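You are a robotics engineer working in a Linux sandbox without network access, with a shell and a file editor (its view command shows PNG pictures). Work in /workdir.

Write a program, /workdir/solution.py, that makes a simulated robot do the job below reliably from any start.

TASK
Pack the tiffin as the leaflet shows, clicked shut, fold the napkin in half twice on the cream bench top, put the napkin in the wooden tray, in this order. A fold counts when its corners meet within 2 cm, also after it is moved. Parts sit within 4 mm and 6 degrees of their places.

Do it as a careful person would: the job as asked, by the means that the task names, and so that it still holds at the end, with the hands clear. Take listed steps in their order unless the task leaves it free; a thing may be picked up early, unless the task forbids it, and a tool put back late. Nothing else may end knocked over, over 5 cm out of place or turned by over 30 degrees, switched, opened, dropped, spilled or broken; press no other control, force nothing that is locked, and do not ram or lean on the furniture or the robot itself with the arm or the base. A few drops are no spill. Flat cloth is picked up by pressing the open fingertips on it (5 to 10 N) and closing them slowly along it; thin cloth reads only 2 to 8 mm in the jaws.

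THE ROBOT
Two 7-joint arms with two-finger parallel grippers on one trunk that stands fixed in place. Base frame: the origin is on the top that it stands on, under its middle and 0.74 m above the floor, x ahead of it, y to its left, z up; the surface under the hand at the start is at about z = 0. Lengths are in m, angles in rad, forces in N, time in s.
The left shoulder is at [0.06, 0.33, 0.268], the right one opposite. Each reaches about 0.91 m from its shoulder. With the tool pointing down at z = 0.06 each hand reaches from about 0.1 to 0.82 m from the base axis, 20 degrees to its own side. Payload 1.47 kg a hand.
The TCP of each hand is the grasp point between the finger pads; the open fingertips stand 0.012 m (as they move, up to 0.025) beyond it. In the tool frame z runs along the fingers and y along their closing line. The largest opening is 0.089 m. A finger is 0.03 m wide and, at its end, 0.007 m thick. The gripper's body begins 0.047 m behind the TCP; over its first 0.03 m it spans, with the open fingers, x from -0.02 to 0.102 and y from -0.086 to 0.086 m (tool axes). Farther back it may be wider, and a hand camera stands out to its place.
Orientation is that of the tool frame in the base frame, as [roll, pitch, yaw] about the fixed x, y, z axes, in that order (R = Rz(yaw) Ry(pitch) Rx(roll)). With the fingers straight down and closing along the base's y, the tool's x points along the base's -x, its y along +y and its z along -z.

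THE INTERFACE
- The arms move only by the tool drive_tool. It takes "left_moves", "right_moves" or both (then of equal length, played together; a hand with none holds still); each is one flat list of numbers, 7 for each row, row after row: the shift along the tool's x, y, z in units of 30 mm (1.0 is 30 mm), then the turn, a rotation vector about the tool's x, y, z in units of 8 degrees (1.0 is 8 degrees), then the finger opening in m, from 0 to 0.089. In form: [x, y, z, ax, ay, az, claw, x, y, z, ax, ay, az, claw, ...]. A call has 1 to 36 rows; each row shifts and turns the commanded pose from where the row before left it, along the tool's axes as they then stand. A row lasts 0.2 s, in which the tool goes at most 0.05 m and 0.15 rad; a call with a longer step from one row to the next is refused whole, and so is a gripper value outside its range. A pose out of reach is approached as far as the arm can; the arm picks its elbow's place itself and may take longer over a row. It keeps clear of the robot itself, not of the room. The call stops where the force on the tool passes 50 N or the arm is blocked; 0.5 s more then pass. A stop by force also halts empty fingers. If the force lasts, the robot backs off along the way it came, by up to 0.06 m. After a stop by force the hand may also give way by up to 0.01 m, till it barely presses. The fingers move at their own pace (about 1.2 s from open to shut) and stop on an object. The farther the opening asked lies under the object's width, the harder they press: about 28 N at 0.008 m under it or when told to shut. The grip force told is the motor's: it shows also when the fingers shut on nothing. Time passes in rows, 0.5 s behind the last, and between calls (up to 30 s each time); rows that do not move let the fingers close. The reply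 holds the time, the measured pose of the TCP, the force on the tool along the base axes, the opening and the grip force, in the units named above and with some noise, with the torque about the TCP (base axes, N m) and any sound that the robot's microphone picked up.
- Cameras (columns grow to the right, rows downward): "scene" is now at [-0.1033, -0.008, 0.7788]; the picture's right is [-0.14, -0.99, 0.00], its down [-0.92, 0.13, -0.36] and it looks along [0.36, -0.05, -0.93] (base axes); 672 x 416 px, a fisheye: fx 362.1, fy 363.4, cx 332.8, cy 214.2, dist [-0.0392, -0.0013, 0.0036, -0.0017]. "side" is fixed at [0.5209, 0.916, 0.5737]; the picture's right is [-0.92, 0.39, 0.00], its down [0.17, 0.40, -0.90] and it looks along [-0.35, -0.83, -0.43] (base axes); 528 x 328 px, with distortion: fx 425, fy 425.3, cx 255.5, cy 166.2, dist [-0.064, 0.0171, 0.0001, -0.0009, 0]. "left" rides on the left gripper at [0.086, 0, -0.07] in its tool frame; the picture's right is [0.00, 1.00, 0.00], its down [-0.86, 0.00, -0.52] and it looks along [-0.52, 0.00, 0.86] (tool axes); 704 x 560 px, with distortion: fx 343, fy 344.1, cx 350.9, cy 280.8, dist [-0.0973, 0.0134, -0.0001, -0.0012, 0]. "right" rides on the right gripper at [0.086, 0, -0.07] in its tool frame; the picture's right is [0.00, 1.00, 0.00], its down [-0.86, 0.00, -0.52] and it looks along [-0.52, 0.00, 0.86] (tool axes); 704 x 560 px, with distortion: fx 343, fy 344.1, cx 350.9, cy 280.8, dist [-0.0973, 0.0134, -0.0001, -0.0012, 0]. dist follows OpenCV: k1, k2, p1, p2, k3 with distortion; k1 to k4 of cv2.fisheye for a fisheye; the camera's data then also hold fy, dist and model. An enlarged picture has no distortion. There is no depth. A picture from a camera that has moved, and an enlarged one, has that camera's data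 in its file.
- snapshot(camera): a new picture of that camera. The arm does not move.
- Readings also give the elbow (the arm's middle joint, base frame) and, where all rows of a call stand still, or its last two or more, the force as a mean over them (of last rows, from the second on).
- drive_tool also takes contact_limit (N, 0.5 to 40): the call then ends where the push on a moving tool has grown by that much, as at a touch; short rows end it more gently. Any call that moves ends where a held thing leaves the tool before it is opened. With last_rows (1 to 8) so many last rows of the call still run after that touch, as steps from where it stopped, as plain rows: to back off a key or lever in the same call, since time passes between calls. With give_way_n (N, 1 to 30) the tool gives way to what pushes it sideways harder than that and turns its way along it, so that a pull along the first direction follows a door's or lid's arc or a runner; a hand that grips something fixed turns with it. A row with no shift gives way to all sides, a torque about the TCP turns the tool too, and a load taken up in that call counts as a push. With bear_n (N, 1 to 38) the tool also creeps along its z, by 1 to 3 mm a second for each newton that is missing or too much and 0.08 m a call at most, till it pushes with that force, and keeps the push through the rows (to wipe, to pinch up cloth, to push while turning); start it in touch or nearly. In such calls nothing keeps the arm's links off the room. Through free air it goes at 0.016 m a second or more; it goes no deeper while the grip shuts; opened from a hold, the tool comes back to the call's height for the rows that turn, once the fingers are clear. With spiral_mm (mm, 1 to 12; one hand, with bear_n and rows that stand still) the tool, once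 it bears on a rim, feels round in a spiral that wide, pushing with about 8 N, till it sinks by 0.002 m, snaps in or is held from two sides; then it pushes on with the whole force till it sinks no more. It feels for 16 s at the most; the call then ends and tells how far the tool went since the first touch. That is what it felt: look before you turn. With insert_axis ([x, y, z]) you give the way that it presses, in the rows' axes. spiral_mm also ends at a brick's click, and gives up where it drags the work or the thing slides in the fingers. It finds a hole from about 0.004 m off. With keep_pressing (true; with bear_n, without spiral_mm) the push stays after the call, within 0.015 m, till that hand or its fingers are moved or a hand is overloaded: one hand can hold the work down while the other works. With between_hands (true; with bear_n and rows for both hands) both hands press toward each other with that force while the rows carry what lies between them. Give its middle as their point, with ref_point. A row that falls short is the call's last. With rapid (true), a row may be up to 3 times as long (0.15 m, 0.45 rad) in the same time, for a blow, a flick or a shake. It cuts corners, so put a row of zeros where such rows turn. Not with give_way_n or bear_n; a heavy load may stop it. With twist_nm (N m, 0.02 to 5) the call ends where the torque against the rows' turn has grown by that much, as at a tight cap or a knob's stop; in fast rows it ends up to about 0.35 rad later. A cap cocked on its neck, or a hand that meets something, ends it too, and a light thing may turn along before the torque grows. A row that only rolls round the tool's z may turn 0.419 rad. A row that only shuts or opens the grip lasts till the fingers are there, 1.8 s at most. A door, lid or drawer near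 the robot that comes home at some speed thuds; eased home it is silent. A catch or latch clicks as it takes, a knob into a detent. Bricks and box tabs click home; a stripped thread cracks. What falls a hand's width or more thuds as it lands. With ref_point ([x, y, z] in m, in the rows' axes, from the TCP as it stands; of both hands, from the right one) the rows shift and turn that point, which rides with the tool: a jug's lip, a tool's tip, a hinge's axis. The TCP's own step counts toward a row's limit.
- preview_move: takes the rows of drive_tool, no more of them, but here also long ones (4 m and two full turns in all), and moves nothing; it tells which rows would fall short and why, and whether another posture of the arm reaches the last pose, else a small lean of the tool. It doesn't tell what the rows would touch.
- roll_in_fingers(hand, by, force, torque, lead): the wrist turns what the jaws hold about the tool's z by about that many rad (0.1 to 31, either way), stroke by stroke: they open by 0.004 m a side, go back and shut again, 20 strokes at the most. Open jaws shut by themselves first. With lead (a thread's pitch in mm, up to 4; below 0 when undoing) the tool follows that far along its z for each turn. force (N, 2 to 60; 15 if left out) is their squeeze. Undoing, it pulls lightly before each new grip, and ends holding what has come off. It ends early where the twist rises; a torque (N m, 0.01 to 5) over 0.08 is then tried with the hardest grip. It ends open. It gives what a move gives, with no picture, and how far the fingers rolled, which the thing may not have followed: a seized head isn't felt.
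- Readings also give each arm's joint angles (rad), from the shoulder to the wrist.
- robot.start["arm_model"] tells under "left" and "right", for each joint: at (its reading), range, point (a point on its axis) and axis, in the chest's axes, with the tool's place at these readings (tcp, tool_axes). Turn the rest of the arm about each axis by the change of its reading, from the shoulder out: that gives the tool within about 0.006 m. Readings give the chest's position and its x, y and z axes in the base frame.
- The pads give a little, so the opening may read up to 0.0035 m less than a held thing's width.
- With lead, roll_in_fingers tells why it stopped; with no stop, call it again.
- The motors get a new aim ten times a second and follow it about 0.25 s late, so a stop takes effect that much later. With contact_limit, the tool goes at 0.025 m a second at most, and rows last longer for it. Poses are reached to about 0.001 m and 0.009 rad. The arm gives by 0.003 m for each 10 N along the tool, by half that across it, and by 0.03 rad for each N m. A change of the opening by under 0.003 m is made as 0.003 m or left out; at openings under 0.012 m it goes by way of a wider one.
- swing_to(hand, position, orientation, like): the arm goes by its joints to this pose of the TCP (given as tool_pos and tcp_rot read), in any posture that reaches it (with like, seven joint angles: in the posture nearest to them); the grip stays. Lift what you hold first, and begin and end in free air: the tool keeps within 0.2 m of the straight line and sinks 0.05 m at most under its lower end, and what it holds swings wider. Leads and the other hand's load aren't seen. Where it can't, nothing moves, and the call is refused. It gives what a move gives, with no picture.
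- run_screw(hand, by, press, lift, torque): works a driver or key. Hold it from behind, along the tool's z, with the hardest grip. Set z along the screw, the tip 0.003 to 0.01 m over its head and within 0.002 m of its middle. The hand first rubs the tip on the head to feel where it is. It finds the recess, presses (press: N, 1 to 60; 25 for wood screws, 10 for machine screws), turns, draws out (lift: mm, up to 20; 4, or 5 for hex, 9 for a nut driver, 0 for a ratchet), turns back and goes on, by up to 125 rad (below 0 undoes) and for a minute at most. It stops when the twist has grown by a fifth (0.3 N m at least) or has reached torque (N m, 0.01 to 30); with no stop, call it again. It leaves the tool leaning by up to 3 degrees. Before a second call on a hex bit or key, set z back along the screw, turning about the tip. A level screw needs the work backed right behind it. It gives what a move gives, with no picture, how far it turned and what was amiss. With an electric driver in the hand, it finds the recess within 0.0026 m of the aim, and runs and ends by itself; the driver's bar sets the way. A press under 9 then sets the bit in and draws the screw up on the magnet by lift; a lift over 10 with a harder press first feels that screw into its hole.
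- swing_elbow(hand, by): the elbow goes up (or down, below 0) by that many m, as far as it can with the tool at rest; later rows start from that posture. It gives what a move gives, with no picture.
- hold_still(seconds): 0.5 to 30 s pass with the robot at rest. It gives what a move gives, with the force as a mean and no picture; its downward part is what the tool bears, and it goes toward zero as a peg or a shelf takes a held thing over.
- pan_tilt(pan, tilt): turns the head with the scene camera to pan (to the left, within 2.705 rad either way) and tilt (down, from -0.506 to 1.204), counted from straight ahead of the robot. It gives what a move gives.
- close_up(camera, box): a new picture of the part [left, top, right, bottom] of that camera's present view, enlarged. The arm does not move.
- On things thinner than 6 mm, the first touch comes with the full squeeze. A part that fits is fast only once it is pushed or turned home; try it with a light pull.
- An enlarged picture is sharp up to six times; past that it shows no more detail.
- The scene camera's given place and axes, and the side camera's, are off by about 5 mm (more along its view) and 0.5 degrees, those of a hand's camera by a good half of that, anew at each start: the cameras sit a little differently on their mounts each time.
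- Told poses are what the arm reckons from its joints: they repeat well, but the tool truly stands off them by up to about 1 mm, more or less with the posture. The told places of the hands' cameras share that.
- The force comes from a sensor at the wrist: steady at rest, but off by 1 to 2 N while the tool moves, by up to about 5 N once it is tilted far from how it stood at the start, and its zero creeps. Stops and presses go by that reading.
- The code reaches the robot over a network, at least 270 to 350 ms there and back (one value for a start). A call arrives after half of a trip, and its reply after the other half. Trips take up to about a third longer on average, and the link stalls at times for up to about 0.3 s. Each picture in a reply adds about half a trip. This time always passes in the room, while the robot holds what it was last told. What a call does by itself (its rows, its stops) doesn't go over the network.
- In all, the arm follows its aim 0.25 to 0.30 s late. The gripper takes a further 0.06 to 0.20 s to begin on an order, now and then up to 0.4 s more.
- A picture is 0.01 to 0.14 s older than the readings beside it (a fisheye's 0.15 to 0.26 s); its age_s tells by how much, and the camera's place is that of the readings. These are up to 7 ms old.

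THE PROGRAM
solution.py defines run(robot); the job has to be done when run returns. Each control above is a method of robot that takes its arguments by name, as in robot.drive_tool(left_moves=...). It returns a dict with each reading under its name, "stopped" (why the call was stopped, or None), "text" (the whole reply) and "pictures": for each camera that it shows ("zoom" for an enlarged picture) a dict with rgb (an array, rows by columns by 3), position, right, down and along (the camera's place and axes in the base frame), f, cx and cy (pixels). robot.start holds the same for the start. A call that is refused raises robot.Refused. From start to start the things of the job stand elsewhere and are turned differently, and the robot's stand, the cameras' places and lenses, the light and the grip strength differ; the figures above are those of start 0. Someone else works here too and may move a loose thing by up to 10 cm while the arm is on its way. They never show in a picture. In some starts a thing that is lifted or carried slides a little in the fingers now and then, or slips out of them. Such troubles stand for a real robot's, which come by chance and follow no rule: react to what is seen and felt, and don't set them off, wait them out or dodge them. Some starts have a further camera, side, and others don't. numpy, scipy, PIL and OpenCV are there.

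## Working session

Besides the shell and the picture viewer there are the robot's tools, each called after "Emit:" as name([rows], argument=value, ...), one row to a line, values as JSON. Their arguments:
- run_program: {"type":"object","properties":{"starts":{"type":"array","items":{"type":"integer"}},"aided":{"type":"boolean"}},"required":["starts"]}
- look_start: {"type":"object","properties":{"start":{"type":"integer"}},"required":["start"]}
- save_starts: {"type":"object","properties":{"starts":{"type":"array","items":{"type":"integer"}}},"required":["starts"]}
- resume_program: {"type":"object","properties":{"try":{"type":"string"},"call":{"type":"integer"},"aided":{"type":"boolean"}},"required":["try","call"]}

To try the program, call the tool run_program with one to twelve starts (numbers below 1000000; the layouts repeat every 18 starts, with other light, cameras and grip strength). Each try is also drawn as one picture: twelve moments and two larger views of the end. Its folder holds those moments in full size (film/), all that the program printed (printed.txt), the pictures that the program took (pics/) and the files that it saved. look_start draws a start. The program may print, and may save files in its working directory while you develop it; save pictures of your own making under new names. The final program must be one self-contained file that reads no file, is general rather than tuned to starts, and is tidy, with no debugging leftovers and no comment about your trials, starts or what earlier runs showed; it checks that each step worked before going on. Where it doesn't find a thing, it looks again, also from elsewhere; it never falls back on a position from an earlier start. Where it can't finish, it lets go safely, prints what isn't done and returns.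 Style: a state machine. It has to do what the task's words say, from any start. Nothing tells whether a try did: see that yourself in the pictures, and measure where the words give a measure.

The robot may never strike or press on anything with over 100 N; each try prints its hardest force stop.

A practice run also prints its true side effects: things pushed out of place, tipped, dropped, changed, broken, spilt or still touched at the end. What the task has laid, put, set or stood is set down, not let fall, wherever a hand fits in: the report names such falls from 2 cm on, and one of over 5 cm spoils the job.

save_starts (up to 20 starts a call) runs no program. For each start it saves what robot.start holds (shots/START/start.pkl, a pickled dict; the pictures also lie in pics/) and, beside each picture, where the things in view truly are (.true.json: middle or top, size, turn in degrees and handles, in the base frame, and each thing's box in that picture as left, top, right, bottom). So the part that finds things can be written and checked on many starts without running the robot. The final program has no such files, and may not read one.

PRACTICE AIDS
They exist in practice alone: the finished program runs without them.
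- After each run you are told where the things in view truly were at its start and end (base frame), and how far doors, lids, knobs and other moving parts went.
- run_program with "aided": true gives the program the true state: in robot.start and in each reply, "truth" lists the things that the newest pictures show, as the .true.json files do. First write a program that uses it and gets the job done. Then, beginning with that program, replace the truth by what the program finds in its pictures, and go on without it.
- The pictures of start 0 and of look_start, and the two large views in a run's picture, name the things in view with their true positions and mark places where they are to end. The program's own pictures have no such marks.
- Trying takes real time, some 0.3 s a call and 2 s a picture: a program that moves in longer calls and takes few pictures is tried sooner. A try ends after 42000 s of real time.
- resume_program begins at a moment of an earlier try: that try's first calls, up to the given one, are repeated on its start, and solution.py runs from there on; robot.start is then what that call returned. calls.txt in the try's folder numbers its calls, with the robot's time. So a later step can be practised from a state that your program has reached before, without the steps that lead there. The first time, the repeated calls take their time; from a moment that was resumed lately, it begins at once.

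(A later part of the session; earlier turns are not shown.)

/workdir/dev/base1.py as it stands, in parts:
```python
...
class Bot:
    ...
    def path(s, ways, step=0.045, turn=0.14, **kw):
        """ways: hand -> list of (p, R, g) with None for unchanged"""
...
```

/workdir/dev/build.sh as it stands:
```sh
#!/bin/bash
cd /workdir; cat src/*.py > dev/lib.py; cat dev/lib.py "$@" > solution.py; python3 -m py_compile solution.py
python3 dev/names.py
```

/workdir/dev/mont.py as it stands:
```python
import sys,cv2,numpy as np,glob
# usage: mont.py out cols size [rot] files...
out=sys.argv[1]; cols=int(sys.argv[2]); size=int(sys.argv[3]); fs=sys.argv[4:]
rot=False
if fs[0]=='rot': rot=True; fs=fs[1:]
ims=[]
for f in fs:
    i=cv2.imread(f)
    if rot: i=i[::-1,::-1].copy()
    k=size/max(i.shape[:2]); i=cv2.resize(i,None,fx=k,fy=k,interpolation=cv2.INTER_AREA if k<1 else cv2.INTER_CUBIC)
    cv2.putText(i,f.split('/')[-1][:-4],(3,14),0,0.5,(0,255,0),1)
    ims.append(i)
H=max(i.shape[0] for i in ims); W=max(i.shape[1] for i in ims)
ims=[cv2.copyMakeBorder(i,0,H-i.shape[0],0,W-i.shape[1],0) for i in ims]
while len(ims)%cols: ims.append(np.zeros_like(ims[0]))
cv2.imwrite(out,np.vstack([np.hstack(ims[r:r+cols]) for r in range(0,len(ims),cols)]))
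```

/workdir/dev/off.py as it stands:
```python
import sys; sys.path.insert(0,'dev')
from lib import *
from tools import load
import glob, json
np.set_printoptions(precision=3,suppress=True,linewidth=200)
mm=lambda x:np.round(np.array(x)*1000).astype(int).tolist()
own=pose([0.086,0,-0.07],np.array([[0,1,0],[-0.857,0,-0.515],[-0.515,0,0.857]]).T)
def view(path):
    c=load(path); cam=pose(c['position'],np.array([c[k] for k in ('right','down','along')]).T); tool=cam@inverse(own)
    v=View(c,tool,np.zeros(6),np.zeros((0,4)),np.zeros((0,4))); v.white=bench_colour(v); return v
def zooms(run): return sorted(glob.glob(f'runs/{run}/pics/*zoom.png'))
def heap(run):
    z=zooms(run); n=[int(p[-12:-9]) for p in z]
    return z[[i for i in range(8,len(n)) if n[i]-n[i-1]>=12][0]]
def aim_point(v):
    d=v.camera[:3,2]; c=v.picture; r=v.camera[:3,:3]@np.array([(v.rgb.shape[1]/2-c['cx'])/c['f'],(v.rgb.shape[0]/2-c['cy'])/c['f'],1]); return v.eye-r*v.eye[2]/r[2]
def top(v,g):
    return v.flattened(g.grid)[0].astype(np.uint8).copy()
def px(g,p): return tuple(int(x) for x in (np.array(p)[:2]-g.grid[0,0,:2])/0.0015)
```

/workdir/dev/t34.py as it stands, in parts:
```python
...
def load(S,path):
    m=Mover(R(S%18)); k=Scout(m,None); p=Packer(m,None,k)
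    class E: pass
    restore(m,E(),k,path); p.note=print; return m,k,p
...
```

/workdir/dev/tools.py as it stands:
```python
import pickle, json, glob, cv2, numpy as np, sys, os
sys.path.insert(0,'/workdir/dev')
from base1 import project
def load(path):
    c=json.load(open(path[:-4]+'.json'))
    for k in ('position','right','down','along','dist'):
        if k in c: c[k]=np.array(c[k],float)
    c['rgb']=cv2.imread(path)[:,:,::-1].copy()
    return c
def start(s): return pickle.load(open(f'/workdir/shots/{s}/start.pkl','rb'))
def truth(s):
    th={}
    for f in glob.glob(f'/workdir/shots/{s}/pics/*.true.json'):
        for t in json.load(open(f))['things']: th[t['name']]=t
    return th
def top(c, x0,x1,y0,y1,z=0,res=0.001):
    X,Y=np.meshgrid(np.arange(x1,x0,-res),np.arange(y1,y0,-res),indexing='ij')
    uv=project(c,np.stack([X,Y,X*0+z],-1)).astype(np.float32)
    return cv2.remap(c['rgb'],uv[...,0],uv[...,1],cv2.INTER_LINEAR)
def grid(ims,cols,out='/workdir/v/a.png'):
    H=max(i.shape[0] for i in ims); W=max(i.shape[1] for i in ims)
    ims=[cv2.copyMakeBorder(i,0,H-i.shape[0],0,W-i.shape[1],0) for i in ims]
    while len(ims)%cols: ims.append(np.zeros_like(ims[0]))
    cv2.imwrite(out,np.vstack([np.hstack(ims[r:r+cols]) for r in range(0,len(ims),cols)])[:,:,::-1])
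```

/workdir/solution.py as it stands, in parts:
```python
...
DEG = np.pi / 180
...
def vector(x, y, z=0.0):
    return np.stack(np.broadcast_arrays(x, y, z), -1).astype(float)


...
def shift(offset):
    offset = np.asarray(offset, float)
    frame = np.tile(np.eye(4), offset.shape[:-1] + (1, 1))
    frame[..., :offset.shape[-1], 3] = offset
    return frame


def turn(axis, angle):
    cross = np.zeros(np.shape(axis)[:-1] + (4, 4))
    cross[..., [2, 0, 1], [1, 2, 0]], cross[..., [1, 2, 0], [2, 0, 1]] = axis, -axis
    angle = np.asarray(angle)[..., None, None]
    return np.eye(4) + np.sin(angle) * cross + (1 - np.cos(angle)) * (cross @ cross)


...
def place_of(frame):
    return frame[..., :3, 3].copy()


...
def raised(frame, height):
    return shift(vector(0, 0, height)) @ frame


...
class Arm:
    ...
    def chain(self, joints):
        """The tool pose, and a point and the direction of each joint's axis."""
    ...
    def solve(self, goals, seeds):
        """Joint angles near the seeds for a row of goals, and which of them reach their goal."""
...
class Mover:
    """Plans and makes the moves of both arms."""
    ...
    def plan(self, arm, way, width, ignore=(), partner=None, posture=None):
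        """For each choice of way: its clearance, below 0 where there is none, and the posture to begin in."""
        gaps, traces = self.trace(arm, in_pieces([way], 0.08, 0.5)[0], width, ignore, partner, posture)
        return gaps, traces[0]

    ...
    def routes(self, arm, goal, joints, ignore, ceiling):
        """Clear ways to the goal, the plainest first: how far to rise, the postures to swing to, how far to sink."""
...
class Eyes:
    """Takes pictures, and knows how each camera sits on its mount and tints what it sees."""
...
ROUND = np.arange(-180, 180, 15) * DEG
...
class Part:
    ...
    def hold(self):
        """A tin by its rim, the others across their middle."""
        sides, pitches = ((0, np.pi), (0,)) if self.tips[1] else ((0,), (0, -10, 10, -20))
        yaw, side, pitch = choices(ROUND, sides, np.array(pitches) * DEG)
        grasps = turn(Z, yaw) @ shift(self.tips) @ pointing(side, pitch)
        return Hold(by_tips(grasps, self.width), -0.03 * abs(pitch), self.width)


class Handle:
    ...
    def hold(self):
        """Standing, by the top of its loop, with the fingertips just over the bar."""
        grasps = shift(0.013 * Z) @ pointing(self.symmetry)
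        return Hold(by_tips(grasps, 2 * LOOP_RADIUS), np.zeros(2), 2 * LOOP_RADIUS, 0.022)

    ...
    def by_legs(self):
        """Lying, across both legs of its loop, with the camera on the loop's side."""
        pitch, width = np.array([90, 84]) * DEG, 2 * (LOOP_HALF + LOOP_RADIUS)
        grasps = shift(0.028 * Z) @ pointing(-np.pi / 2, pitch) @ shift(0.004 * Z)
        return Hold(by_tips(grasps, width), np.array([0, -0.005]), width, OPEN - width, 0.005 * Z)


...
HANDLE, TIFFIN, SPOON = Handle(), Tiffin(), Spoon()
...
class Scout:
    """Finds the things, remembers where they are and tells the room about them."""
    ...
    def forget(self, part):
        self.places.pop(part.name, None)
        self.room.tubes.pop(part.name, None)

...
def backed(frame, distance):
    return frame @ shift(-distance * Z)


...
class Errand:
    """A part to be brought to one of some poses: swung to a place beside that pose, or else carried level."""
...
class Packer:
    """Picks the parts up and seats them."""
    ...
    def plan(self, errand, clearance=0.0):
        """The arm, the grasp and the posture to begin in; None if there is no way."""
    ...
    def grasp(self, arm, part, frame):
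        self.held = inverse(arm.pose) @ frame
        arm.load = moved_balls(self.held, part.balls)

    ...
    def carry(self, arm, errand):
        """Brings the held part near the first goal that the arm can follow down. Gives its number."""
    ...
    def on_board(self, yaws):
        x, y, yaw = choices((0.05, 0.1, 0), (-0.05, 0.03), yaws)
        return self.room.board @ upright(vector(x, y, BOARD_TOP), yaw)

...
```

View /workdir/v/m.png

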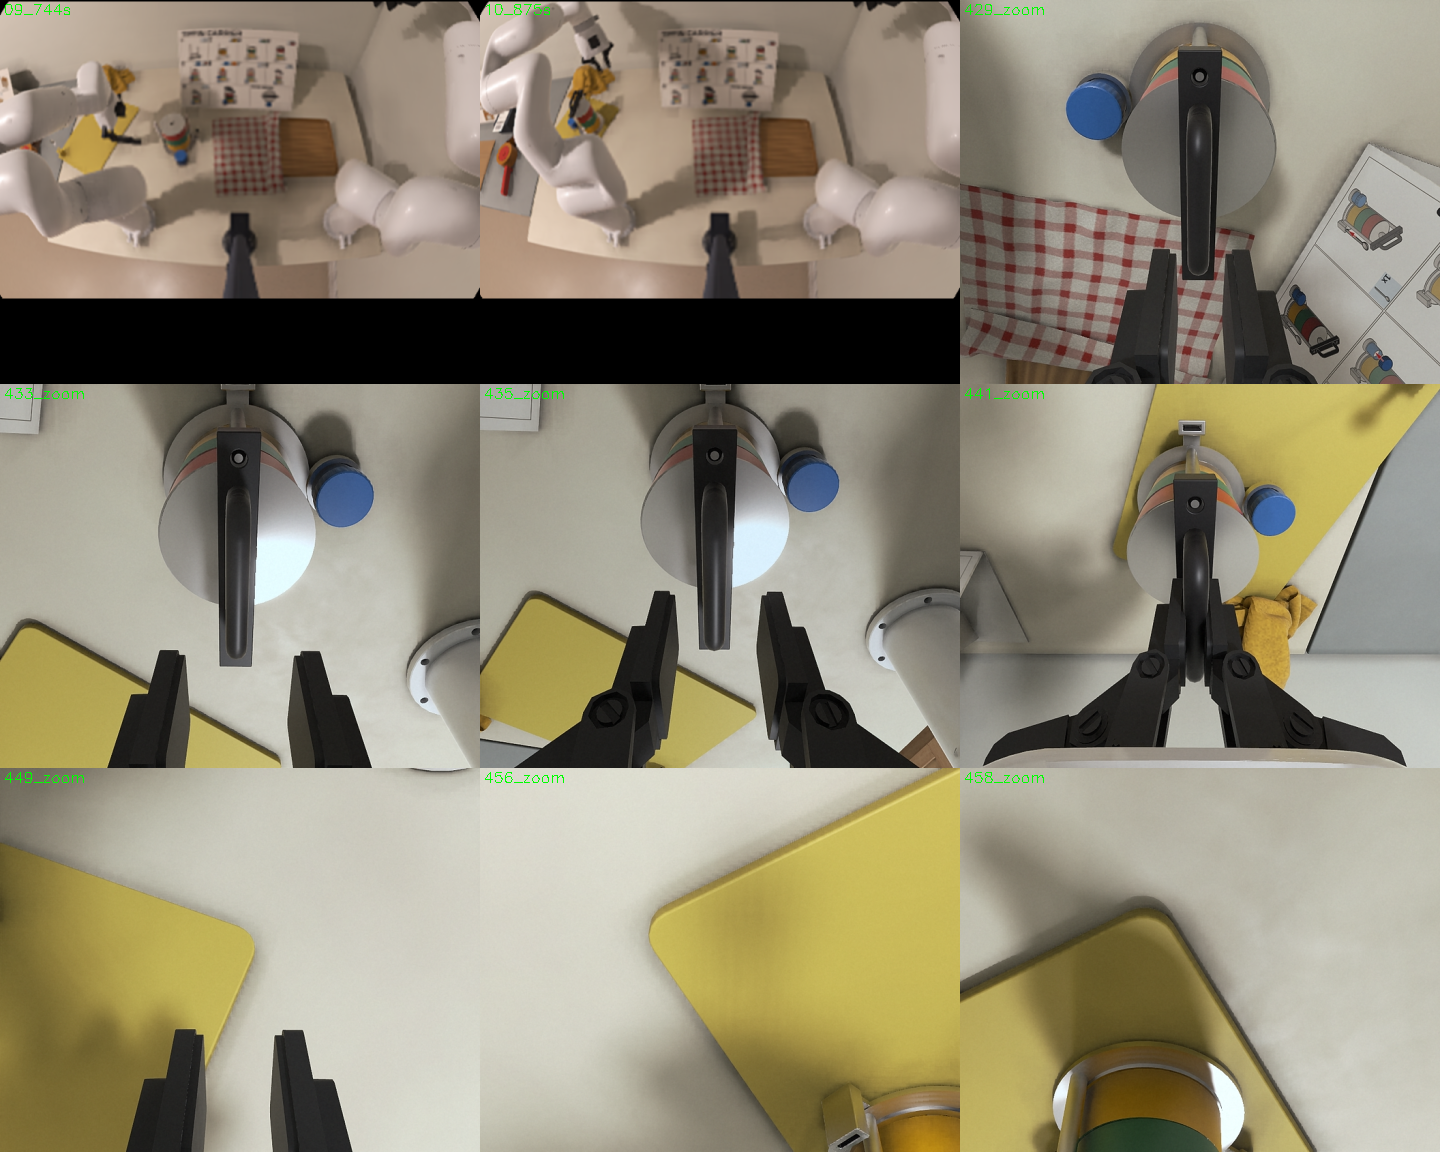

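```bash
cd /workdir && P=runs/096_start3; cut -c1-190 $P/log.txt | sed -n '/PACKED cover/,/PACKED handle/p'; python3 dev/mont.py v/m.png 4 380 $P/pics/{368,370,390}_zoom.png $P/pics/{397,399,401}_left.png $P/pics/405_zoom.png $P/film/08_542s.png; sed -n 319,350p $P/calls.txt | tr '\n' ';'
```

```text
679 PACKED cover
679 STATE pack call 319
679 plan left 176 [-1.5 -0.2 -0.1  2.7 -2.9 -0.7 -1.8]
691 confirm handle [2, -1, 0] (0.9, 1.0)
693 confirm handle [2, -1, 0] (0.88, 1.0)
701 grip 0.0796 [-0.   0.5  1. ] [-0.5  0.1  1.9]
703 carry False False
REFUSED swing_to was refused: it found no way there; nothing moved [72, 833, 277] [-0.54  0.1  -0.63  2.08 -1.07  1.28  0.72] from [196, 618, 28] [-1.05  0.08 -0.36  2.68 -2.14 -0.15 -1.23]
REFUSED swing_to was refused: it found no way there; nothing moved [133, 841, 151] [-0.79  0.09 -0.49  2.38 -1.6   0.57 -0.26] from [196, 618, 28] [-1.05  0.08 -0.36  2.68 -2.14 -0.15 -1.23]
REFUSED swing_to was refused: it found no way there; nothing moved [172, 757, 76] [-0.92  0.08 -0.43  2.53 -1.87  0.21 -0.75] from [196, 618, 28] [-1.05  0.08 -0.36  2.68 -2.14 -0.15 -1.23]
REFUSED swing_to was refused: it found no way there; nothing moved [91, 854, 247] [-0.41  0.28 -0.74  2.09 -1.18  1.21  0.78] from [196, 618, 28] [-1.05  0.08 -0.36  2.68 -2.14 -0.15 -1.23]
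REFUSED swing_to was refused: it found no way there; nothing moved [137, 831, 114] [-0.73  0.18 -0.55  2.39 -1.66  0.53 -0.23] from [196, 618, 28] [-1.05  0.08 -0.36  2.68 -2.14 -0.15 -1.23]
REFUSED swing_to was refused: it found no way there; nothing moved [171, 745, 57] [-0.89  0.13 -0.45  2.54 -1.9   0.19 -0.73] from [196, 618, 28] [-1.05  0.08 -0.36  2.68 -2.14 -0.15 -1.23]
REFUSED swing_to was refused: it found no way there; nothing moved [280, 913, 282] [-0.94  0.1  -0.3   2.07 -1.52  0.23 -0.21] from [196, 618, 28] [-1.05  0.08 -0.36  2.68 -2.14 -0.15 -1.23]
720 held [ 3.  -0.5 -1.8] [-1.5  2.6 -2.5] 0.55
725 down [0, 0, 1]
741 refit board [14, 7, 0] 0.08
741 find handle [0, 0, -4] (0.75, 1.0)
741 plan left 86 [-0.3 -0.5  0.   2.8 -0.1  0.7  1.3]
746 confirm handle [0, 0, -4] (0.97, 1.0)
748 confirm handle [0, 0, -3] (0.94, 1.0)
755 grip 0.0097 [-0.2 -0.3  0.5] [-0.2  0.3  0.9]
756 carry True True
756 skim 30 [10, 40, 70, 100, 130, 140, 140, 140, 140, 140, 148, 148]
762 check ([0, -1], 0.8) 0.6
762 held [-0.8  0.4 -0.4] [-0.3 -0.1  0.2] 0.83
766 hover [-0.1 -0.  14.5]
769 touch [0.1 0.6 1.9] [0.2 0.2 1.7] heard: snap
770 push 6 [ 0.5 -0.3  2.8] [-0.8 -0.1 -0.1] 
771 push 13 [-1.2 -0.9  8.9] [ 0.   0.2 -0.1] 
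773 push 20 [-0.9 -0.2 14.5] [ 0.1  0.  -0.2] 
774 push 27 [-0.1  0.6 18.9] [-0.5 -0.4 -1.3] heard: snap
782 check ([0, -1], 0.8) 0.56
782 seat handle [0, -1, -3] (0.95, 1.0) [-1, 1, 0] true [-1, -1, 22] 0
782 PACKED handle
319 680.3 s close_up;320 683.3 s swing_to;321 685.5 s swing_to;322 687.8 s swing_to;323 689.0 s drive_tool;324 691.3 s drive_tool;325 691.6 s close_up;326 693.1 s drive_tool;327 693.4 s close_up;328 694.6 s drive_tool;329 697.7 s drive_tool;330 699.1 s drive_tool;331 701.0 s drive_tool;332 703.2 s drive_tool;333 705.6 s swing_to;334 710.3 s swing_to;335 712.3 s swing_to;336 715.6 s swing_to;337 718.0 s swing_to;338 720.1 s swing_to;339 720.4 s close_up;340 721.9 s drive_tool;341 724.7 s drive_tool;342 726.1 s drive_tool;343 728.0 s drive_tool;344 729.3 s drive_tool;345 735.0 s swing_to;346 735.3 s snapshot;347 738.2 s swing_to;348 738.6 s snapshot;349 741.1 s swing_to;350 741.5 s snapshot;
```

View /workdir/v/m.png

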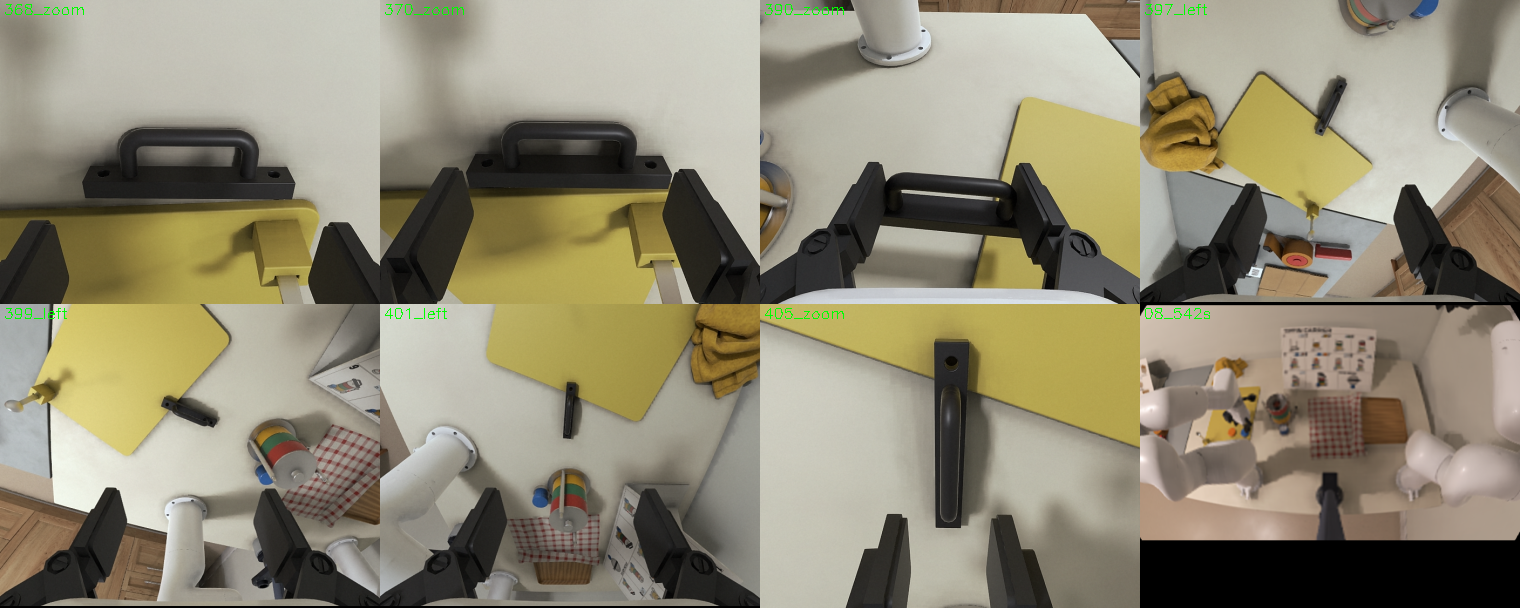

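```bash
cd /workdir && dev/build.sh && cat > dev/t69.py <<'E'
import sys; sys.path.insert(0,'dev')
from off import *
import pickle
class R: start=pickle.load(open('shots/3/start.pkl','rb'))
m=Mover(R); e=Eyes(m); k=Scout(m,e); p=Packer(m,e,k); d=pickle.load(open('runs/096_start3/st_319.pkl','rb'))
m.room.__dict__.update(d['room']); k.carrier,k.places,k.seated=d['carrier'],d['places'],d['seated']; p.note=k.note=print
m.right.joints=m.resting[m.right]; arm=m.left
steep = p.on_board(ROUND[::2]) @ shift(0.004 * Z) @ turn(X, 25 * DEG)
er = Errand(HANDLE, HANDLE.by_legs(), steep, vector(0, 0.02, 0.04)); pl=p.plan(er); print(pl and (pl[0].name, pl[2]))
place=k.places['handle']; print(mm(place_of(place)))
ideas=place@er.hold.grasps; g=er.hold.grasps[0] if not pl else pl[1]
j=np.array([[-1.5,-0.2,-0.1,2.7,-2.9,-0.7,-1.8]])
for goal in (backed(place@g,0.08),place@g,raised(place@g,0.05)): j,ok=arm.solve(goal[None],j); print(ok,j,mm(place_of(goal)))
arm.pose=arm.aim=place@g; arm.joints=j[0]; arm.opening=arm.width=0.072; p.grasp(arm,HANDLE,place); k.forget(HANDLE); arm.pose=arm.aim=goal
def travel(arm,goal,joints,ignore=()):
    print('goal',mm(place_of(goal)),joints)
    for rise,post,drop in islice(m.routes(arm,goal,joints,ignore,0.4),4):
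        print(rise,drop); first=arm.solve(raised(arm.pose,rise)[None],arm.joints[None])[0][0]
        for q in post:
            w=np.linspace(first,q,7); print('  ',q,mm(place_of(arm.chain(w)[0]))); first=q
m.travel=travel; p.carry(arm,er)
E
python3 dev/t69.py; grep -n "def routes" -A22 runs/096_start3/solution.py | diff - <(grep -n "def routes" -A22 solution.py) | head -5
```

```text
UNDEFINED mm in refit
UNDEFINED mm in calibrate
UNDEFINED mm in calibrate
UNDEFINED mm in check_seat
UNDEFINED mm in take
UNDEFINED mm in take
UNDEFINED mm in skim
UNDEFINED mm in skim
UNDEFINED mm in set_down
UNDEFINED mm in draw_out
UNDEFINED mm in draw_out
UNDEFINED mm in park
UNDEFINED mm in sight
UNDEFINED mm in flat_pair
UNDEFINED mm in check_strip
UNDEFINED mm in check_strip
UNDEFINED mm in check_strip
UNDEFINED mm in check_strip
UNDEFINED mm in check_quarter
UNDEFINED mm in check_quarter
UNDEFINED mm in check_quarter
UNDEFINED mm in reach_for
UNDEFINED mm in draw_clear
UNDEFINED mm in draw_clear
UNDEFINED mm in second_fold
UNDEFINED mm in slide
UNDEFINED mm in check_tray
UNKNOWN note line 1448
UNKNOWN note line 1461
UNKNOWN note line 1468
UNKNOWN note line 1510
UNKNOWN note line 1576
UNKNOWN note line 1587
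UNKNOWN note line 1596
UNKNOWN note line 1607
UNKNOWN note line 1607
UNKNOWN note line 1621
UNKNOWN note line 1717
UNKNOWN note line 1732
UNKNOWN note line 1750
UNKNOWN note line 1765
UNKNOWN note line 1781
UNKNOWN note line 1815
UNKNOWN note line 1872
UNKNOWN note line 1884
UNKNOWN note line 1937
UNKNOWN note line 2006
UNKNOWN note line 2013
UNKNOWN note line 2145
UNKNOWN note line 2170
UNKNOWN note line 2186
UNKNOWN note line 2245
UNKNOWN note line 2291
UNKNOWN note line 2316
UNKNOWN note line 2344
UNKNOWN note line 2361
UNKNOWN note line 2372
UNKNOWN note line 2414
UNKNOWN note line 2426
UNKNOWN note line 2443
UNKNOWN note line 2458
UNKNOWN note line 2505
UNKNOWN note line 2510
UNKNOWN note line 2513
UNKNOWN note line 2569
UNKNOWN note line 2618
UNKNOWN note line 850
UNKNOWN note line 1562
UNKNOWN note line 1727
UNKNOWN note line 1881
UNKNOWN note line 1895
UNKNOWN note line 1912
UNKNOWN note line 1918
UNKNOWN note line 1921
UNKNOWN note line 1923
UNKNOWN note line 1949
UNKNOWN note line 2265
UNKNOWN note line 2289
UNKNOWN note line 2640
UNKNOWN note line 1890
UNKNOWN note line 2034
UNKNOWN note line 2156
UNKNOWN max line 2344
UNKNOWN note line 1546
UNKNOWN note line 2646
('left', array([-1.69 , -0.144, -0.086,  2.71 , -2.756, -0.683, -2.151]))
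[157, 512, 8]
[ True] [[-1.505 -0.147 -0.256  2.706 -2.791 -0.675 -2.105]] [106, 516, 92]
[ True] [[-1.529  0.119 -0.283  2.8   -2.378 -0.415 -2.605]] [127, 514, 15]
[ True] [[-1.351 -0.07  -0.347  2.74  -2.695 -0.564 -2.151]] [127, 514, 65]
carry False False
goal [351, 425, 87] [ 0.328  0.611 -0.567  1.925  0.033  1.692  2.803]
0.1 0.0
   [-0.759 -0.03  -0.362  2.382 -1.935 -0.033 -0.233] [[127, 514, 165], [175, 558, 164], [220, 601, 167], [260, 642, 172], [295, 679, 178], [324, 712, 182], [346, 740, 183]]
   [-0.216  0.29  -0.464  2.154 -0.951  0.83   1.285] [[346, 740, 183], [362, 762, 182], [373, 776, 177], [380, 781, 168], [382, 776, 157], [382, 762, 145], [379, 738, 131]]
   [ 0.328  0.611 -0.567  1.925  0.033  1.692  2.803] [[379, 738, 131], [375, 705, 118], [370, 662, 106], [366, 611, 96], [361, 554, 89], [356, 491, 86], [351, 425, 87]]
0.1 0.05
   [-0.751 -0.064 -0.372  2.376 -1.949  0.003 -0.231] [[127, 514, 165], [174, 561, 165], [219, 606, 170], [259, 648, 178], [293, 687, 187], [321, 722, 196], [342, 751, 202]]
   [-0.199  0.223 -0.485  2.143 -0.98   0.901  1.29 ] [[342, 751, 202], [357, 774, 204], [367, 788, 203], [372, 793, 199], [374, 789, 191], [374, 774, 180], [371, 749, 169]]
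   [ 0.353  0.51  -0.598  1.909 -0.011  1.8    2.81 ] [[371, 749, 169], [368, 714, 157], [365, 669, 146], [362, 617, 138], [358, 557, 133], [355, 493, 133], [351, 425, 137]]
0.16 0.0
   [-0.906 -0.176 -0.294  2.351 -2.199 -0.392 -0.543] [[127, 514, 225], [169, 546, 224], [209, 576, 226], [248, 605, 230], [284, 633, 236], [316, 660, 241], [344, 686, 246]]
   [-0.495  0.086 -0.385  2.209 -1.455  0.303  0.572] [[344, 686, 246], [368, 709, 248], [388, 730, 248], [403, 748, 245], [415, 763, 239], [423, 773, 230], [427, 778, 219]]
   [-0.083  0.349 -0.476  2.067 -0.711  0.997  1.687] [[427, 778, 219], [428, 777, 205], [427, 771, 189], [424, 759, 173], [418, 741, 156], [411, 717, 140], [403, 688, 125]]
   [ 0.328  0.611 -0.567  1.925  0.033  1.692  2.803] [[403, 688, 125], [395, 653, 112], [386, 614, 101], [376, 571, 93], [367, 524, 88], [359, 475, 86], [351, 425, 87]]
0.1 0.1
   [-0.883 -0.157 -0.351  2.425 -2.202 -0.192 -0.61 ] [[127, 514, 165], [162, 551, 166], [197, 588, 170], [229, 623, 177], [258, 656, 185], [283, 688, 195], [305, 717, 205]]
   [-0.464  0.036 -0.442  2.24  -1.485  0.511  0.531] [[305, 717, 205], [323, 742, 214], [338, 765, 222], [348, 783, 228], [356, 796, 232], [362, 804, 233], [365, 807, 231]]
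   [-0.044  0.23  -0.534  2.054 -0.768  1.213  1.672] [[365, 807, 231], [366, 804, 228], [366, 796, 223], [365, 781, 216], [364, 760, 208], [362, 734, 200], [361, 701, 192]]
   [ 0.376  0.424 -0.626  1.869 -0.051  1.916  2.813] [[361, 701, 192], [359, 664, 186], [358, 622, 181], [357, 577, 178], [355, 528, 178], [353, 477, 181], [351, 425, 187]]
1,23c1,23
< 885:    def routes(self, arm, goal, joints, ignore, ceiling):
< 886-        """Clear ways to the goal, the plainest first: how far to rise, the postures to swing to, how far to sink."""
< 887-        heights, partner = np.array([0, 0.05, 0.1, 0.16, 0.24]), self.other(arm).body()
< 888-        ends = []
```

```bash
cd /workdir && sed -i 's/^python3 dev\/names.py\(.*\)$/python3 dev\/names.py\1 | head -6/' dev/build.sh; cat dev/build.sh; f(){ sed -n '/    def swing(/,/    def rest(/p' $1; }; diff <(f runs/096_start3/solution.py) <(f solution.py); g(){ sed -n '/    def carry(/,/    def let_go(/p' $1; }; diff <(g runs/096_start3/solution.py) <(g solution.py); head -c 600 runs/096_start3/calls.txt; ls runs/096_start3/pics | sed -n '/^37[0-9]/p;/^38/p'
```

```text
#!/bin/bash
cd /workdir; cat src/*.py > dev/lib.py; cat dev/lib.py "$@" > solution.py; python3 -m py_compile solution.py
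python3 dev/names.py | head -6
2c2
<         """Moves by the joints, in halves if the whole is refused. Tells whether the robot agreed to it."""
---
>         """Moves by the joints; if that is refused, in halves or at last by rows. Tells whether it got there."""
8,10c8,12
<             half = (arm.joints + joints) / 2
<             return splits > 0 and all(self.swing(arm, *stop, splits - 1)
<                                       for stop in ((arm.chain(half)[0], half), (goal, joints)))
---
>             halves = np.linspace(arm.joints, joints, 3)[1:]
>             goals = arm.chain(halves[0])[0], goal
>             if splits:
>                 return all(self.swing(arm, *stop, splits - 1) for stop in zip(goals, halves))
>             return abs(joints - arm.joints).max() < 0.5 and not self.go(arm, *goals)
1 1.4 s drive_tool
2 5.1 s swing_to
3 7.1 s drive_tool
4 10.4 s swing_to
5 11.8 s pan_tilt
6 12.1 s snapshot
7 12.6 s snapshot
8 13.1 s snapshot
9 27.6 s swing_to
10 27.9 s close_up
11 32.6 s swing_to
12 32.9 s close_up
13 39.3 s swing_to
14 42.2 s swing_to
15 42.5 s close_up
16 61.3 s drive_tool
17 66.0 s swing_to
18 67.2 s drive_tool
19 70.3 s swing_to
20 72.2 s drive_tool
21 75.0 s drive_tool
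22 77.5 s drive_tool
23 80.0 s drive_tool
24 88.4 s drive_tool
25 89.9 s drive_tool
26 92.2 s drive_tool
27 94.4 s drive_tool
28 102.5 s drive_tool
29 105.3 s drive_tool
30 111.5 s drive_tool
31 113.9 370_zoom.json
370_zoom.png
```

```bash
cd /workdir && grep "salt lid" runs/096_start7/log.txt | head -12 | cut -c1-150; python3 - <<'E'
import json,glob
for s in range(18):
    t={}
    for f in glob.glob(f'shots/{s}/pics/*.true.json'):
        for k in json.load(open(f))['things']: t[k['name']]=k
    print(s,[(n,k['tilt'],k['centre']) for n,k in t.items() if k.get('tilt',0)>2 and n not in('carrying handle','napkin','leaflet','tiffin spoon') and 'lid' in n+' '*0 or k.get('tilt',0)>2 and ('pot' in n or 'tin' in n or 'cover' in n)])
E
sed -n '/^class Sighting/,$p' src/20_see.py | head -120; grep -n "STANDING =\|BOARD_HALF\|BOARD_TOP =" src/10_base.py src/2*.py | head; grep -v REFUSED runs/096_start10/log.txt | cut -c1-170 | sed -n '/PACKED salt pot/,/PACKED pickle pot/p' | head -42
```

```text
199 find salt lid [-2, 0, -7] (0.77, 1.0)
434 confirm salt lid None (0.31, 1.0)
434 SETBACK pack the salt lid is no longer where it was
453 find salt lid [-2, 0, -7] (0.79, 1.0)
464 confirm salt lid None (0.25, 1.0)
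464 SETBACK pack the salt lid is no longer where it was
485 find salt lid [-2, 0, -7] (0.79, 1.0)
496 confirm salt lid None (0.3, 1.0)
496 SETBACK pack the salt lid is no longer where it was
516 find salt lid [-2, 0, -7] (0.79, 1.0)
526 confirm salt lid None (0.27, 1.0)
526 SETBACK pack the salt lid is no longer where it was
0 []
1 []
2 []
3 []
4 []
5 []
6 []
7 [('salt lid', 23, [0.236, 0.345, 0.014])]
8 []
9 []
10 []
11 []
12 []
13 []
14 []
15 []
16 []
17 []
class Sighting:
    """A shape at a pose; spread tells how far each of its shifts and turns may be off."""
    shape: object
    pose: np.ndarray
    spread: tuple = (0.005, 0.005, 0.0005, 0.002, 0.002, 0.05)
    held: bool = False

    def outline(self, view):
        """Points in the base frame, the picture's directions across the lines there, and weights."""
        own = self.shape(apply(inverse(self.pose), view.eye))
        points, along = apply(self.pose, own[:, :3]), own[:, 3:6] @ self.pose[:3, :3].T
        keep = view.sees(points, self.held) & (own[:, 6] > 0)
        points, along = points[keep], along[keep]
        across = unit(view.project(points + 1e-4 * along) - view.project(points))[:, ::-1] * [1, -1]
        return points, across, own[keep, 6], own[:, 6].sum()

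    def scores(self, views, shifts, slack=0.0):
        """How well the outline lies on edges of the pictures, up to 1, for each shift."""
        total, count = np.zeros(len(shifts)), 1e-9
        for view in views:
            points, across, weights, whole = self.outline(view)
            if len(points):
                blur = slack * view.scale(points.mean(0))
                edges = cv2.GaussianBlur(view.edges, (0, 0), blur) if blur > 0.5 else view.edges
                twice = np.c_[across[:, 0] ** 2 - across[:, 1] ** 2, 2 * across[:, 0] * across[:, 1]]
                total += (sample(edges, view.project(points + shifts[:, None])) * twice).sum(2) @ weights
                count += weights.sum()
        return total / max(count, 0.5 * whole)

    def fan(self, degrees):
        """Sightings like this one, turned by up to so much either way."""
        return [replace(self, pose=self.pose @ turn(Z, yaw * DEG)) for yaw in range(-degrees, degrees + 1, 2)]

    def score(self, views):
        return self.scores(views, np.zeros((1, 3)))[0]

    def scan(self, views, reach, step=0.0012):
        """Shifts the sighting level, to where its outline fits best."""
        shifts = level_grid((-reach, -reach), (reach + 1e-6, reach + 1e-6), 0, step).reshape(-1, 3)
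        scores = self.scores(views, shifts, step / 2)
        self.pose = shift(shifts[scores.argmax()]) @ self.pose
        return scores.max()


def edges_near(view, pixels, across, reach):
    """For each pixel, how far across its line the likeliest edge lies, and how distinct that is."""
    step = max(0.5, reach / 10)
    offsets = np.arange(-reach - 2 * step, reach + 2.01 * step, step)
    profile = np.mean([sample(view.tones, (pixels + aside * across[:, ::-1] * [1, -1])[:, None]
                              + offsets[:, None] * across[:, None]) for aside in (-2, 0, 2)], axis=0)
    slope = norm(profile[:, 2:] - profile[:, :-2]) / (2 * step)
    before, at, after = slope[:, :-2], slope[:, 1:-1], slope[:, 2:]
    merit = np.minimum(at, 6 * view.grain) * np.exp(-(offsets[2:-2] / reach) ** 2) * (at >= before) * (at > after)
    best = np.arange(len(pixels)), merit.argmax(1)
    fine = 0.5 * (before[best] - after[best]) / (before[best] - 2 * at[best] + after[best] - 1e-9)
    return (offsets[2:-2][best[1]] + step * np.clip(fine, -1, 1),
            np.clip(at[best] / view.grain - 0.4, 0, 1) * (merit[best] > 0))


def fit(views, sightings, reach=0.003, mount=None):
    """Moves the sightings onto the edges of the pictures. Given a mount, that is fitted too and returned."""
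    spreads = np.concatenate([sighting.spread for sighting in sightings] + [[0.003] * 3 + [0.005] * 3])
    moved = np.zeros(len(spreads))
    for share in (1, 1, 0.6, 0.6, 0.35, 0.35, 0.2, 0.2, 0.2):
        for view in views if mount is not None else ():
            view.remount(mount)
        normal, right = np.diag(spreads ** -2.0), -moved / spreads ** 2
        for view, (i, sighting) in product(views, enumerate(sightings)):
            points, across, weights, _ = sighting.outline(view)
            if len(points) < 4:
                continue
            pixels, scale = view.project(points), view.scale(points.mean(0))
            window = max(2.0, share * reach * scale)
            misses, clarity = edges_near(view, pixels, across, window)
            weights = weights * clarity / (1 + (2.5 * misses / window) ** 2) / (0.5 + 0.0005 * scale) ** 2
            pull = np.array([((view.project(points + 1e-5 * axis) - pixels) * across).sum(1) / 1e-5
                             for axis in (X, Y, Z)]).T
            jacobian = np.zeros((len(points), len(spreads)))
            jacobian[:, 6 * i:6 * i + 6] = np.c_[pull, np.cross(points - sighting.pose[:3, 3], pull)]
            if mount is not None:
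                axes = view.carrier[:3, :3]
                jacobian[:, -6:] = -np.c_[pull @ axes, np.cross(points - view.eye, pull) @ axes]
            normal += jacobian.T * weights @ jacobian
            right += jacobian.T @ (weights * misses)
        step = np.linalg.solve(normal, right)
        moved += step
        for sighting, change in zip(sightings, step.reshape(-1, 6)):
            sighting.pose = nudged(sighting.pose, change)
        if mount is not None:
            mount = mount + step[-6:]
    return mount
src/25_shapes.py:7:BOARD_HALF, BOARD_TOP = np.array([0.17, 0.125]), 0.009
src/25_shapes.py:15:STANDING = 0.005, 0.005, 1e-5, 1e-5, 1e-5, 0.05
src/25_shapes.py:46:    return straight_sides(*BOARD_HALF, BOARD_TOP)
359 PACKED salt pot
359 STATE pack call 152
359 plan left 15 [-0.2 -0.6 -0.   2.9  0.   1.1  0. ]
367 confirm pickle pot [-1, 0, -1] (0.92, 1.0)
369 confirm pickle pot [-1, 0, -1] (0.95, 1.0)
375 grip 0.0339 [-0.1 -0.3  0.7] [0.  0.3 0.1]
377 carry True True
377 skim 45 [0, 0, 0, 0, 0, 0, 0, 10, 10, 10, 10, 10, 40, 70, 90, 90, 103, 133, 133]
384 check ([-1, 1], -0.1) 0.54
384 held [-0.3  0.3 -0.6] [ 0.4 -0.7  0. ] 0.6
388 held [-0.6 -0.  -0.6] [-0.1 -0.7  0. ] 0.66
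388 confirm red tin [-1, 0, 0] (0.6, 1.0) [ 0.9 -0.7 -4. ]
392 hover [-0.7  0.8 14.7]
399 touch [-0.1 -0.  -1. ] [-0.2  0.3  0. ] 
405 check ([-1, 1], -0.2) 0.63
405 seat pickle pot [-1, 0, -1] (0.8, 1.0) [2, -1, 0] true [5, 1, 13] 0
405 SETBACK pack the pickle pot does not sit in its place
412 STATE pack call 184
412 plan left -25 [ 0.8 -0.2  0.   2.3 -0.   1.   0.4]
417 confirm pickle pot [-1, 1, -1] (0.9, 1.0)
419 confirm pickle pot [-1, 1, -1] (0.91, 1.0)
423 met [0, 0, -14] [-0.6  0.3  0.6] [0, 0, 36]
423 SETBACK pack the fingers met something on the way to the pickle pot
429 STATE pack call 196
429 plan left -10 [ 0.8 -0.2  0.   2.3 -0.   1.   0.6]
434 confirm pickle pot [-1, 1, -1] (0.9, 1.0)
436 confirm pickle pot [-1, 1, -1] (0.87, 1.0)
440 met [1, 1, -16] [0.3 0.3 1. ] [0, 0, 36]
440 SETBACK pack the fingers met something on the way to the pickle pot
447 STATE pack call 208
447 plan left 5 [ 0.8 -0.2  0.   2.3 -0.   1.   0.9]
452 confirm pickle pot [-1, 1, -1] (0.95, 1.0)
454 confirm pickle pot [-1, 1, -1] (0.89, 1.0)
458 met [0, 0, -15] [-0.4  0.4  0.5] [0, 0, 36]
458 SETBACK pack the fingers met something on the way to the pickle pot
465 STATE pack call 220
465 plan left -70 [ 0.8 -0.2  0.   2.3 -0.   1.  -0.4]
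469 confirm pickle pot [-1, 0, -1] (0.86, 1.0)
471 confirm pickle pot [0, 0, -1] (0.89, 1.0)
476 met [0, 0, -14] [-0.1  0.3  0.3] [0, 0, 36]
476 SETBACK pack the fingers met something on the way to the pickle pot
482 STATE pack call 232
```

```bash
cd /workdir && for p in "yellow tin" "green tin" "red tin" "salt pot" "pickle pot" "salt lid" "pickle lid" cover handle spoon; do echo -n "$p: "; grep -h " seat $p" runs/096_start*/log.txt runs/08[4-9]*/log.txt runs/09[0-3]*/log.txt 2>/dev/null | sed 's/.*true //' | tr -d ' ' | tr '\n' ' '; echo; done; grep -h -B1 -A1 "touch" runs/096_start{1,2,6,10,17}/log.txt | grep -v "^--" | sed -n 1,3p;  grep -h "touch\|borne" runs/096_start{1,2,6,7,10,17}/log.txt | cut -d' ' -f2- | sed 's/  */ /g' | awk '{printf "%s; ", $0} NR%8==0{print ""}' | cut -c1-420 | head -12; grep -n "TIN_" src/25_shapes.py | head -3
```

```text
yellow tin: [-1,1,20]0 [1,0,20]0 [0,1,20]0 [1,0,20]0 [1,1,20]0 [0,1,20]0 [-1,-1,20]0 [1,0,20]0 [1,-1,20]0 [1,1,20]0 [-2,-1,20]0 [1,0,20]0 [0,1,20]0 [1,0,20]0 [1,0,20]0 [0,1,20]0 
green tin: [1,0,20]0 [1,1,20]0 [-1,1,20]0 [-1,3,20]0 [3,3,20]0 [1,0,20]0 [0,0,20]0 [0,-1,20]0 [1,0,20]0 [1,-1,20]0 [0,1,20]0 [-1,-1,20]0 [0,-2,20]0 [0,2,20]0 [0,0,20]0 [1,0,20]0 [0,0,20]0 
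red tin: [1,1,20]0 [3,1,20]0 [0,0,20]0 [0,1,20]0 [1,0,20]0 [0,-1,20]0 [0,0,20]0 [1,0,20]0 [1,0,20]0 [0,0,20]0 [-1,-1,20]0 [1,1,20]0 [0,0,20]0 [0,0,20]0 [1,-1,20]0 [0,0,20]0 
salt pot: [0,-1,18]0 [1,0,18]0 [-1,1,18]0 [0,0,18]0 [1,0,18]0 [-1,0,18]0 [1,-1,18]0 [0,1,18]0 [0,0,18]0 [0,1,18]0 [0,-1,18]0 [1,0,18]0 [-1,1,18]0 [0,0,18]0 [2,0,18]0 [-1,0,18]0 
pickle pot: [1,1,13]0 [5,1,13]0 [3,1,13]0 [-2,1,13]0 [1,-1,13]0 [0,1,13]0 [1,0,13]0 [-2,1,13]0 [0,2,13]0 [2,-2,13]0 [-1,1,13]0 [0,-2,13]0 [2,-2,13]0 [0,2,13]0 [0,2,13]0 [2,-2,13]0 [0,0,13]0 
salt lid: [0,0,6]0 [1,0,6]0 [-1,2,6]0 [-1,1,6]0 [0,0,6]0 [-1,0,6]0 [0,2,6]0 [-1,1,6]0 [0,1,6]0 [-1,0,6]0 [0,1,6]0 [0,1,6]0 [0,0,6]0 [2,0,6]0 [0,1,6]0 
pickle lid: [2,0,6]0 [2,2,6]0 [-1,0,6]0 [0,2,6]0 [-1,0,6]0 [-1,0,6]0 [0,2,6]0 [4,-3,6]0 [0,2,6]0 [-1,-1,6]0 [1,1,6]0 [1,1,6]0 [0,0,6]0 [1,-1,6]0 [0,0,6]0 
cover: [1,0,13]0 [3,2,13]0 [0,-1,13]0 [0,1,13]0 [-1,-1,13]0 [0,1,13]0 [1,0,13]0 [0,0,13]0 [1,-1,13]0 [1,0,13]0 [-1,3,13]0 [-1,0,13]0 [0,1,13]0 
handle: [1,0,22]0 [1,1,22]0 [0,0,22]0 [0,-1,22]0 [-1,-1,22]0 [1,1,22]0 [1,0,22]0 [0,-1,22]0 [1,0,22]0 [0,0,22]0 [1,0,22]0 [1,0,22]0 [0,0,22]0 
spoon: [-5,4,54]5 [-5,-2,53]2 [-5,3,54]5 [-5,-1,53]1 [-4,0,53]1 [-5,-1,53]2 [-4,-2,53]1 [-6,-15,49]10 [-4,-2,53]1 
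227 hover [-1.3 -0.6 14.2]
233 touch [-0.5  0.7 -0.1] [ 0.3 -0.2 -1.5] 
239 check ([-1, 0], 0.0) 0.54
touch [-0.5 0.7 -0.1] [ 0.3 -0.2 -1.5] ; touch [-0. -0.3 -0.1] [ 0.4 0.1 -1.5] ; touch [ 0.1 -0.1 0.2] [0. 0.1 0.3] ; touch [ 0.1 -0. -0.4] [-0.2 -0.2 0.8] ; touch [-0. -0.8 -0.5] [0.3 0.1 0.4] ; touch [0.3 0.3 0.2] [ 0.6 -0.3 0.7] ; touch [0.4 0.9 0.3] [-0.9 0.1 1.3] heard: snap; touch [-0.3 -0.7 0.1] [ 0.1 -0.2 0.7] heard: snap; 
touch [ 0.5 -0.2 1.9] [0.7 0.1 1. ] heard: snap; touch [-2.7 -2. 29.7] [0.8 0. 0.8] 64; touch [ 0.1 0.1 -0.4] [ 0. -0.1 -1. ] ; touch [-0.6 -0. 4.2] [-0.2 0. -1.2] ; borne {} [ 0.5 -0.1 4. ] [-1.7 0.3 3. ] ; borne {'spiral_mm': 3} [ 2.5 -1.7 3.6] [-0.1 1.7 0.8] ; borne {'spiral_mm': 6} [3.8 4.2 3.4] [-2.3 -3.7 1.8] ; touch [ 0.1 0.5 -0.4] [-0.2 -0.3 0.8] ; 
touch [ 0.2 -0.2 0.6] [-0.4 -0.1 0.6] ; touch [ 0.7 -0.9 -0.9] [-0.4 0.1 0.4] ; touch [-0.2 0.5 0.5] [-0.6 0.4 0.5] ; touch [-0.3 -0.5 0.4] [-0.4 0.1 0.7] heard: snap; touch [ 0.4 -0. 0.7] [-0.4 0.1 -0.1] heard: snap; touch [ 0.2 -0.2 1.2] [0. 0. 0.6] heard: snap; touch [-1.6 -1.9 34.4] [-0.1 -0.4 0.7] 64; touch [-0.4 -0.2 -0.1] [-0.2 0. -1.4] ; 
touch [-0. 0. 0.] [-0.2 0.1 -1.7] ; touch [ 0.4 -0. -1. ] [0.3 0.2 2.1] ; touch [-0. 0. -0.] [0. 0.4 0.5] ; touch [-0. 0.1 -0.9] [-0.4 0.7 0.9] ; touch [0.8 0.1 0.9] [0.1 0.5 0.5] ; touch [-0.4 0.2 0.8] [-0.1 0.2 0.7] heard: snap; touch [ 0.3 -0.4 0.6] [ 0.2 -0.1 0. ] heard: snap; touch [-0.2 0.1 1.3] [-0.1 0.2 0.3] heard: snap; 
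touch [-1.6 2.3 36. ] [-0.8 -3.8 -0.6] 74; touch [ 1.1 0.8 -0.2] [-0.1 -0.3 -1.8] ; touch [-0.2 0.9 -0.6] [ 0.4 -0.6 -1.7] ; touch [ 0.8 -0.1 -0.8] [-0.5 0.1 0.4] ; touch [-0.3 0.1 0.2] [-0.4 -0.5 0.1] ; touch [ 1.3 -0.2 -0.6] [-0.4 -0.4 0.2] ; touch [-0. -0.2 0.4] [-0.3 0.5 -1.8] ; touch [ 0.1 0. -0.5] [-0.6 0.5 -1.6] ; 
touch [-0.1 0.2 -0.9] [-0.5 0.2 0.2] ; touch [ 0.6 -0.4 -0.2] [-0.5 1. 0.1] ; touch [-0.1 -0. -1. ] [-0.2 0.3 0. ] ; touch [ 0.4 -1. -0.4] [-0.2 0.5 -0.2] ; touch [ 0.1 -0.3 0.2] [0.2 0.4 0.3] ; touch [-0.5 0.3 0.9] [0. 0.5 0.7] heard: snap; touch [ 0.2 -0.7 4.1] [ 0.1 1. -0.3] heard: snap; borne {} [ 0.4 -0.8 3.6] [0.2 1.9 3.8] heard: snap; 
borne {'spiral_mm': 3} [ 3.8 1. -0.6] [-0.8 2.6 3.5] heard: snap; touch [ 0.8 -0.4 10.4] [0.2 1. 0. ] heard: snap; borne {} [ 1.1 -0.1 10.3] [-1.4 2.3 5.4] heard: snap; borne {'spiral_mm': 3} [-1.6 0.2 1. ] [-0.1 1.1 0.7] heard: snap; touch [-2.3 -2.1 35.4] [1.1 0.5 0.3] 64; touch [ 0.6 -0.6 -1.5] [ 0.2 -0.1 -0.4] ; touch [0.2 0.7 0.3] [ 0.5 0.1 -1.1] ; touch [ 0.6 -0.2 0.3] [0.2 0.3 0.5] ; 
touch [ 0.3 -0. -0.5] [0.4 0.3 0.5] ; touch [ 0.3 0.3 -0.9] [0.8 0.1 0.4] ; touch [-0.4 0.5 0.4] [0.3 0.5 1.3] ; touch [ 0.5 -0.7 -0.2] [0.3 0.6 1. ] heard: snap; touch [ 0.4 -0.4 0.4] [0.3 0.8 0.2] heard: snap; touch [ 0.3 0.1 10.3] [0. 0.5 0.4] heard: snap; borne {} [ 0.5 0.1 10.3] [-1.6 1.2 4.9] heard: snap; borne {'spiral_mm': 3} [-0.7 -1.4 1.1] [-0.3 0.4 0.9] heard: snap; 
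touch [-1.9 -2.1 33. ] [ 0.8 -0.1 1.2] 64; 
11:TIN_RADIUS, TIN_PITCH = 0.043, 0.036
66:        return np.vstack([unscreened(eye, np.vstack(found), TIN_RADIUS, 0 * Z, stack),
67:                          can(eye, TIN_RADIUS, 0.008 * Z, stack - 0.008) * [1, 1, 1, 1, 1, 1, 0.4]])
```

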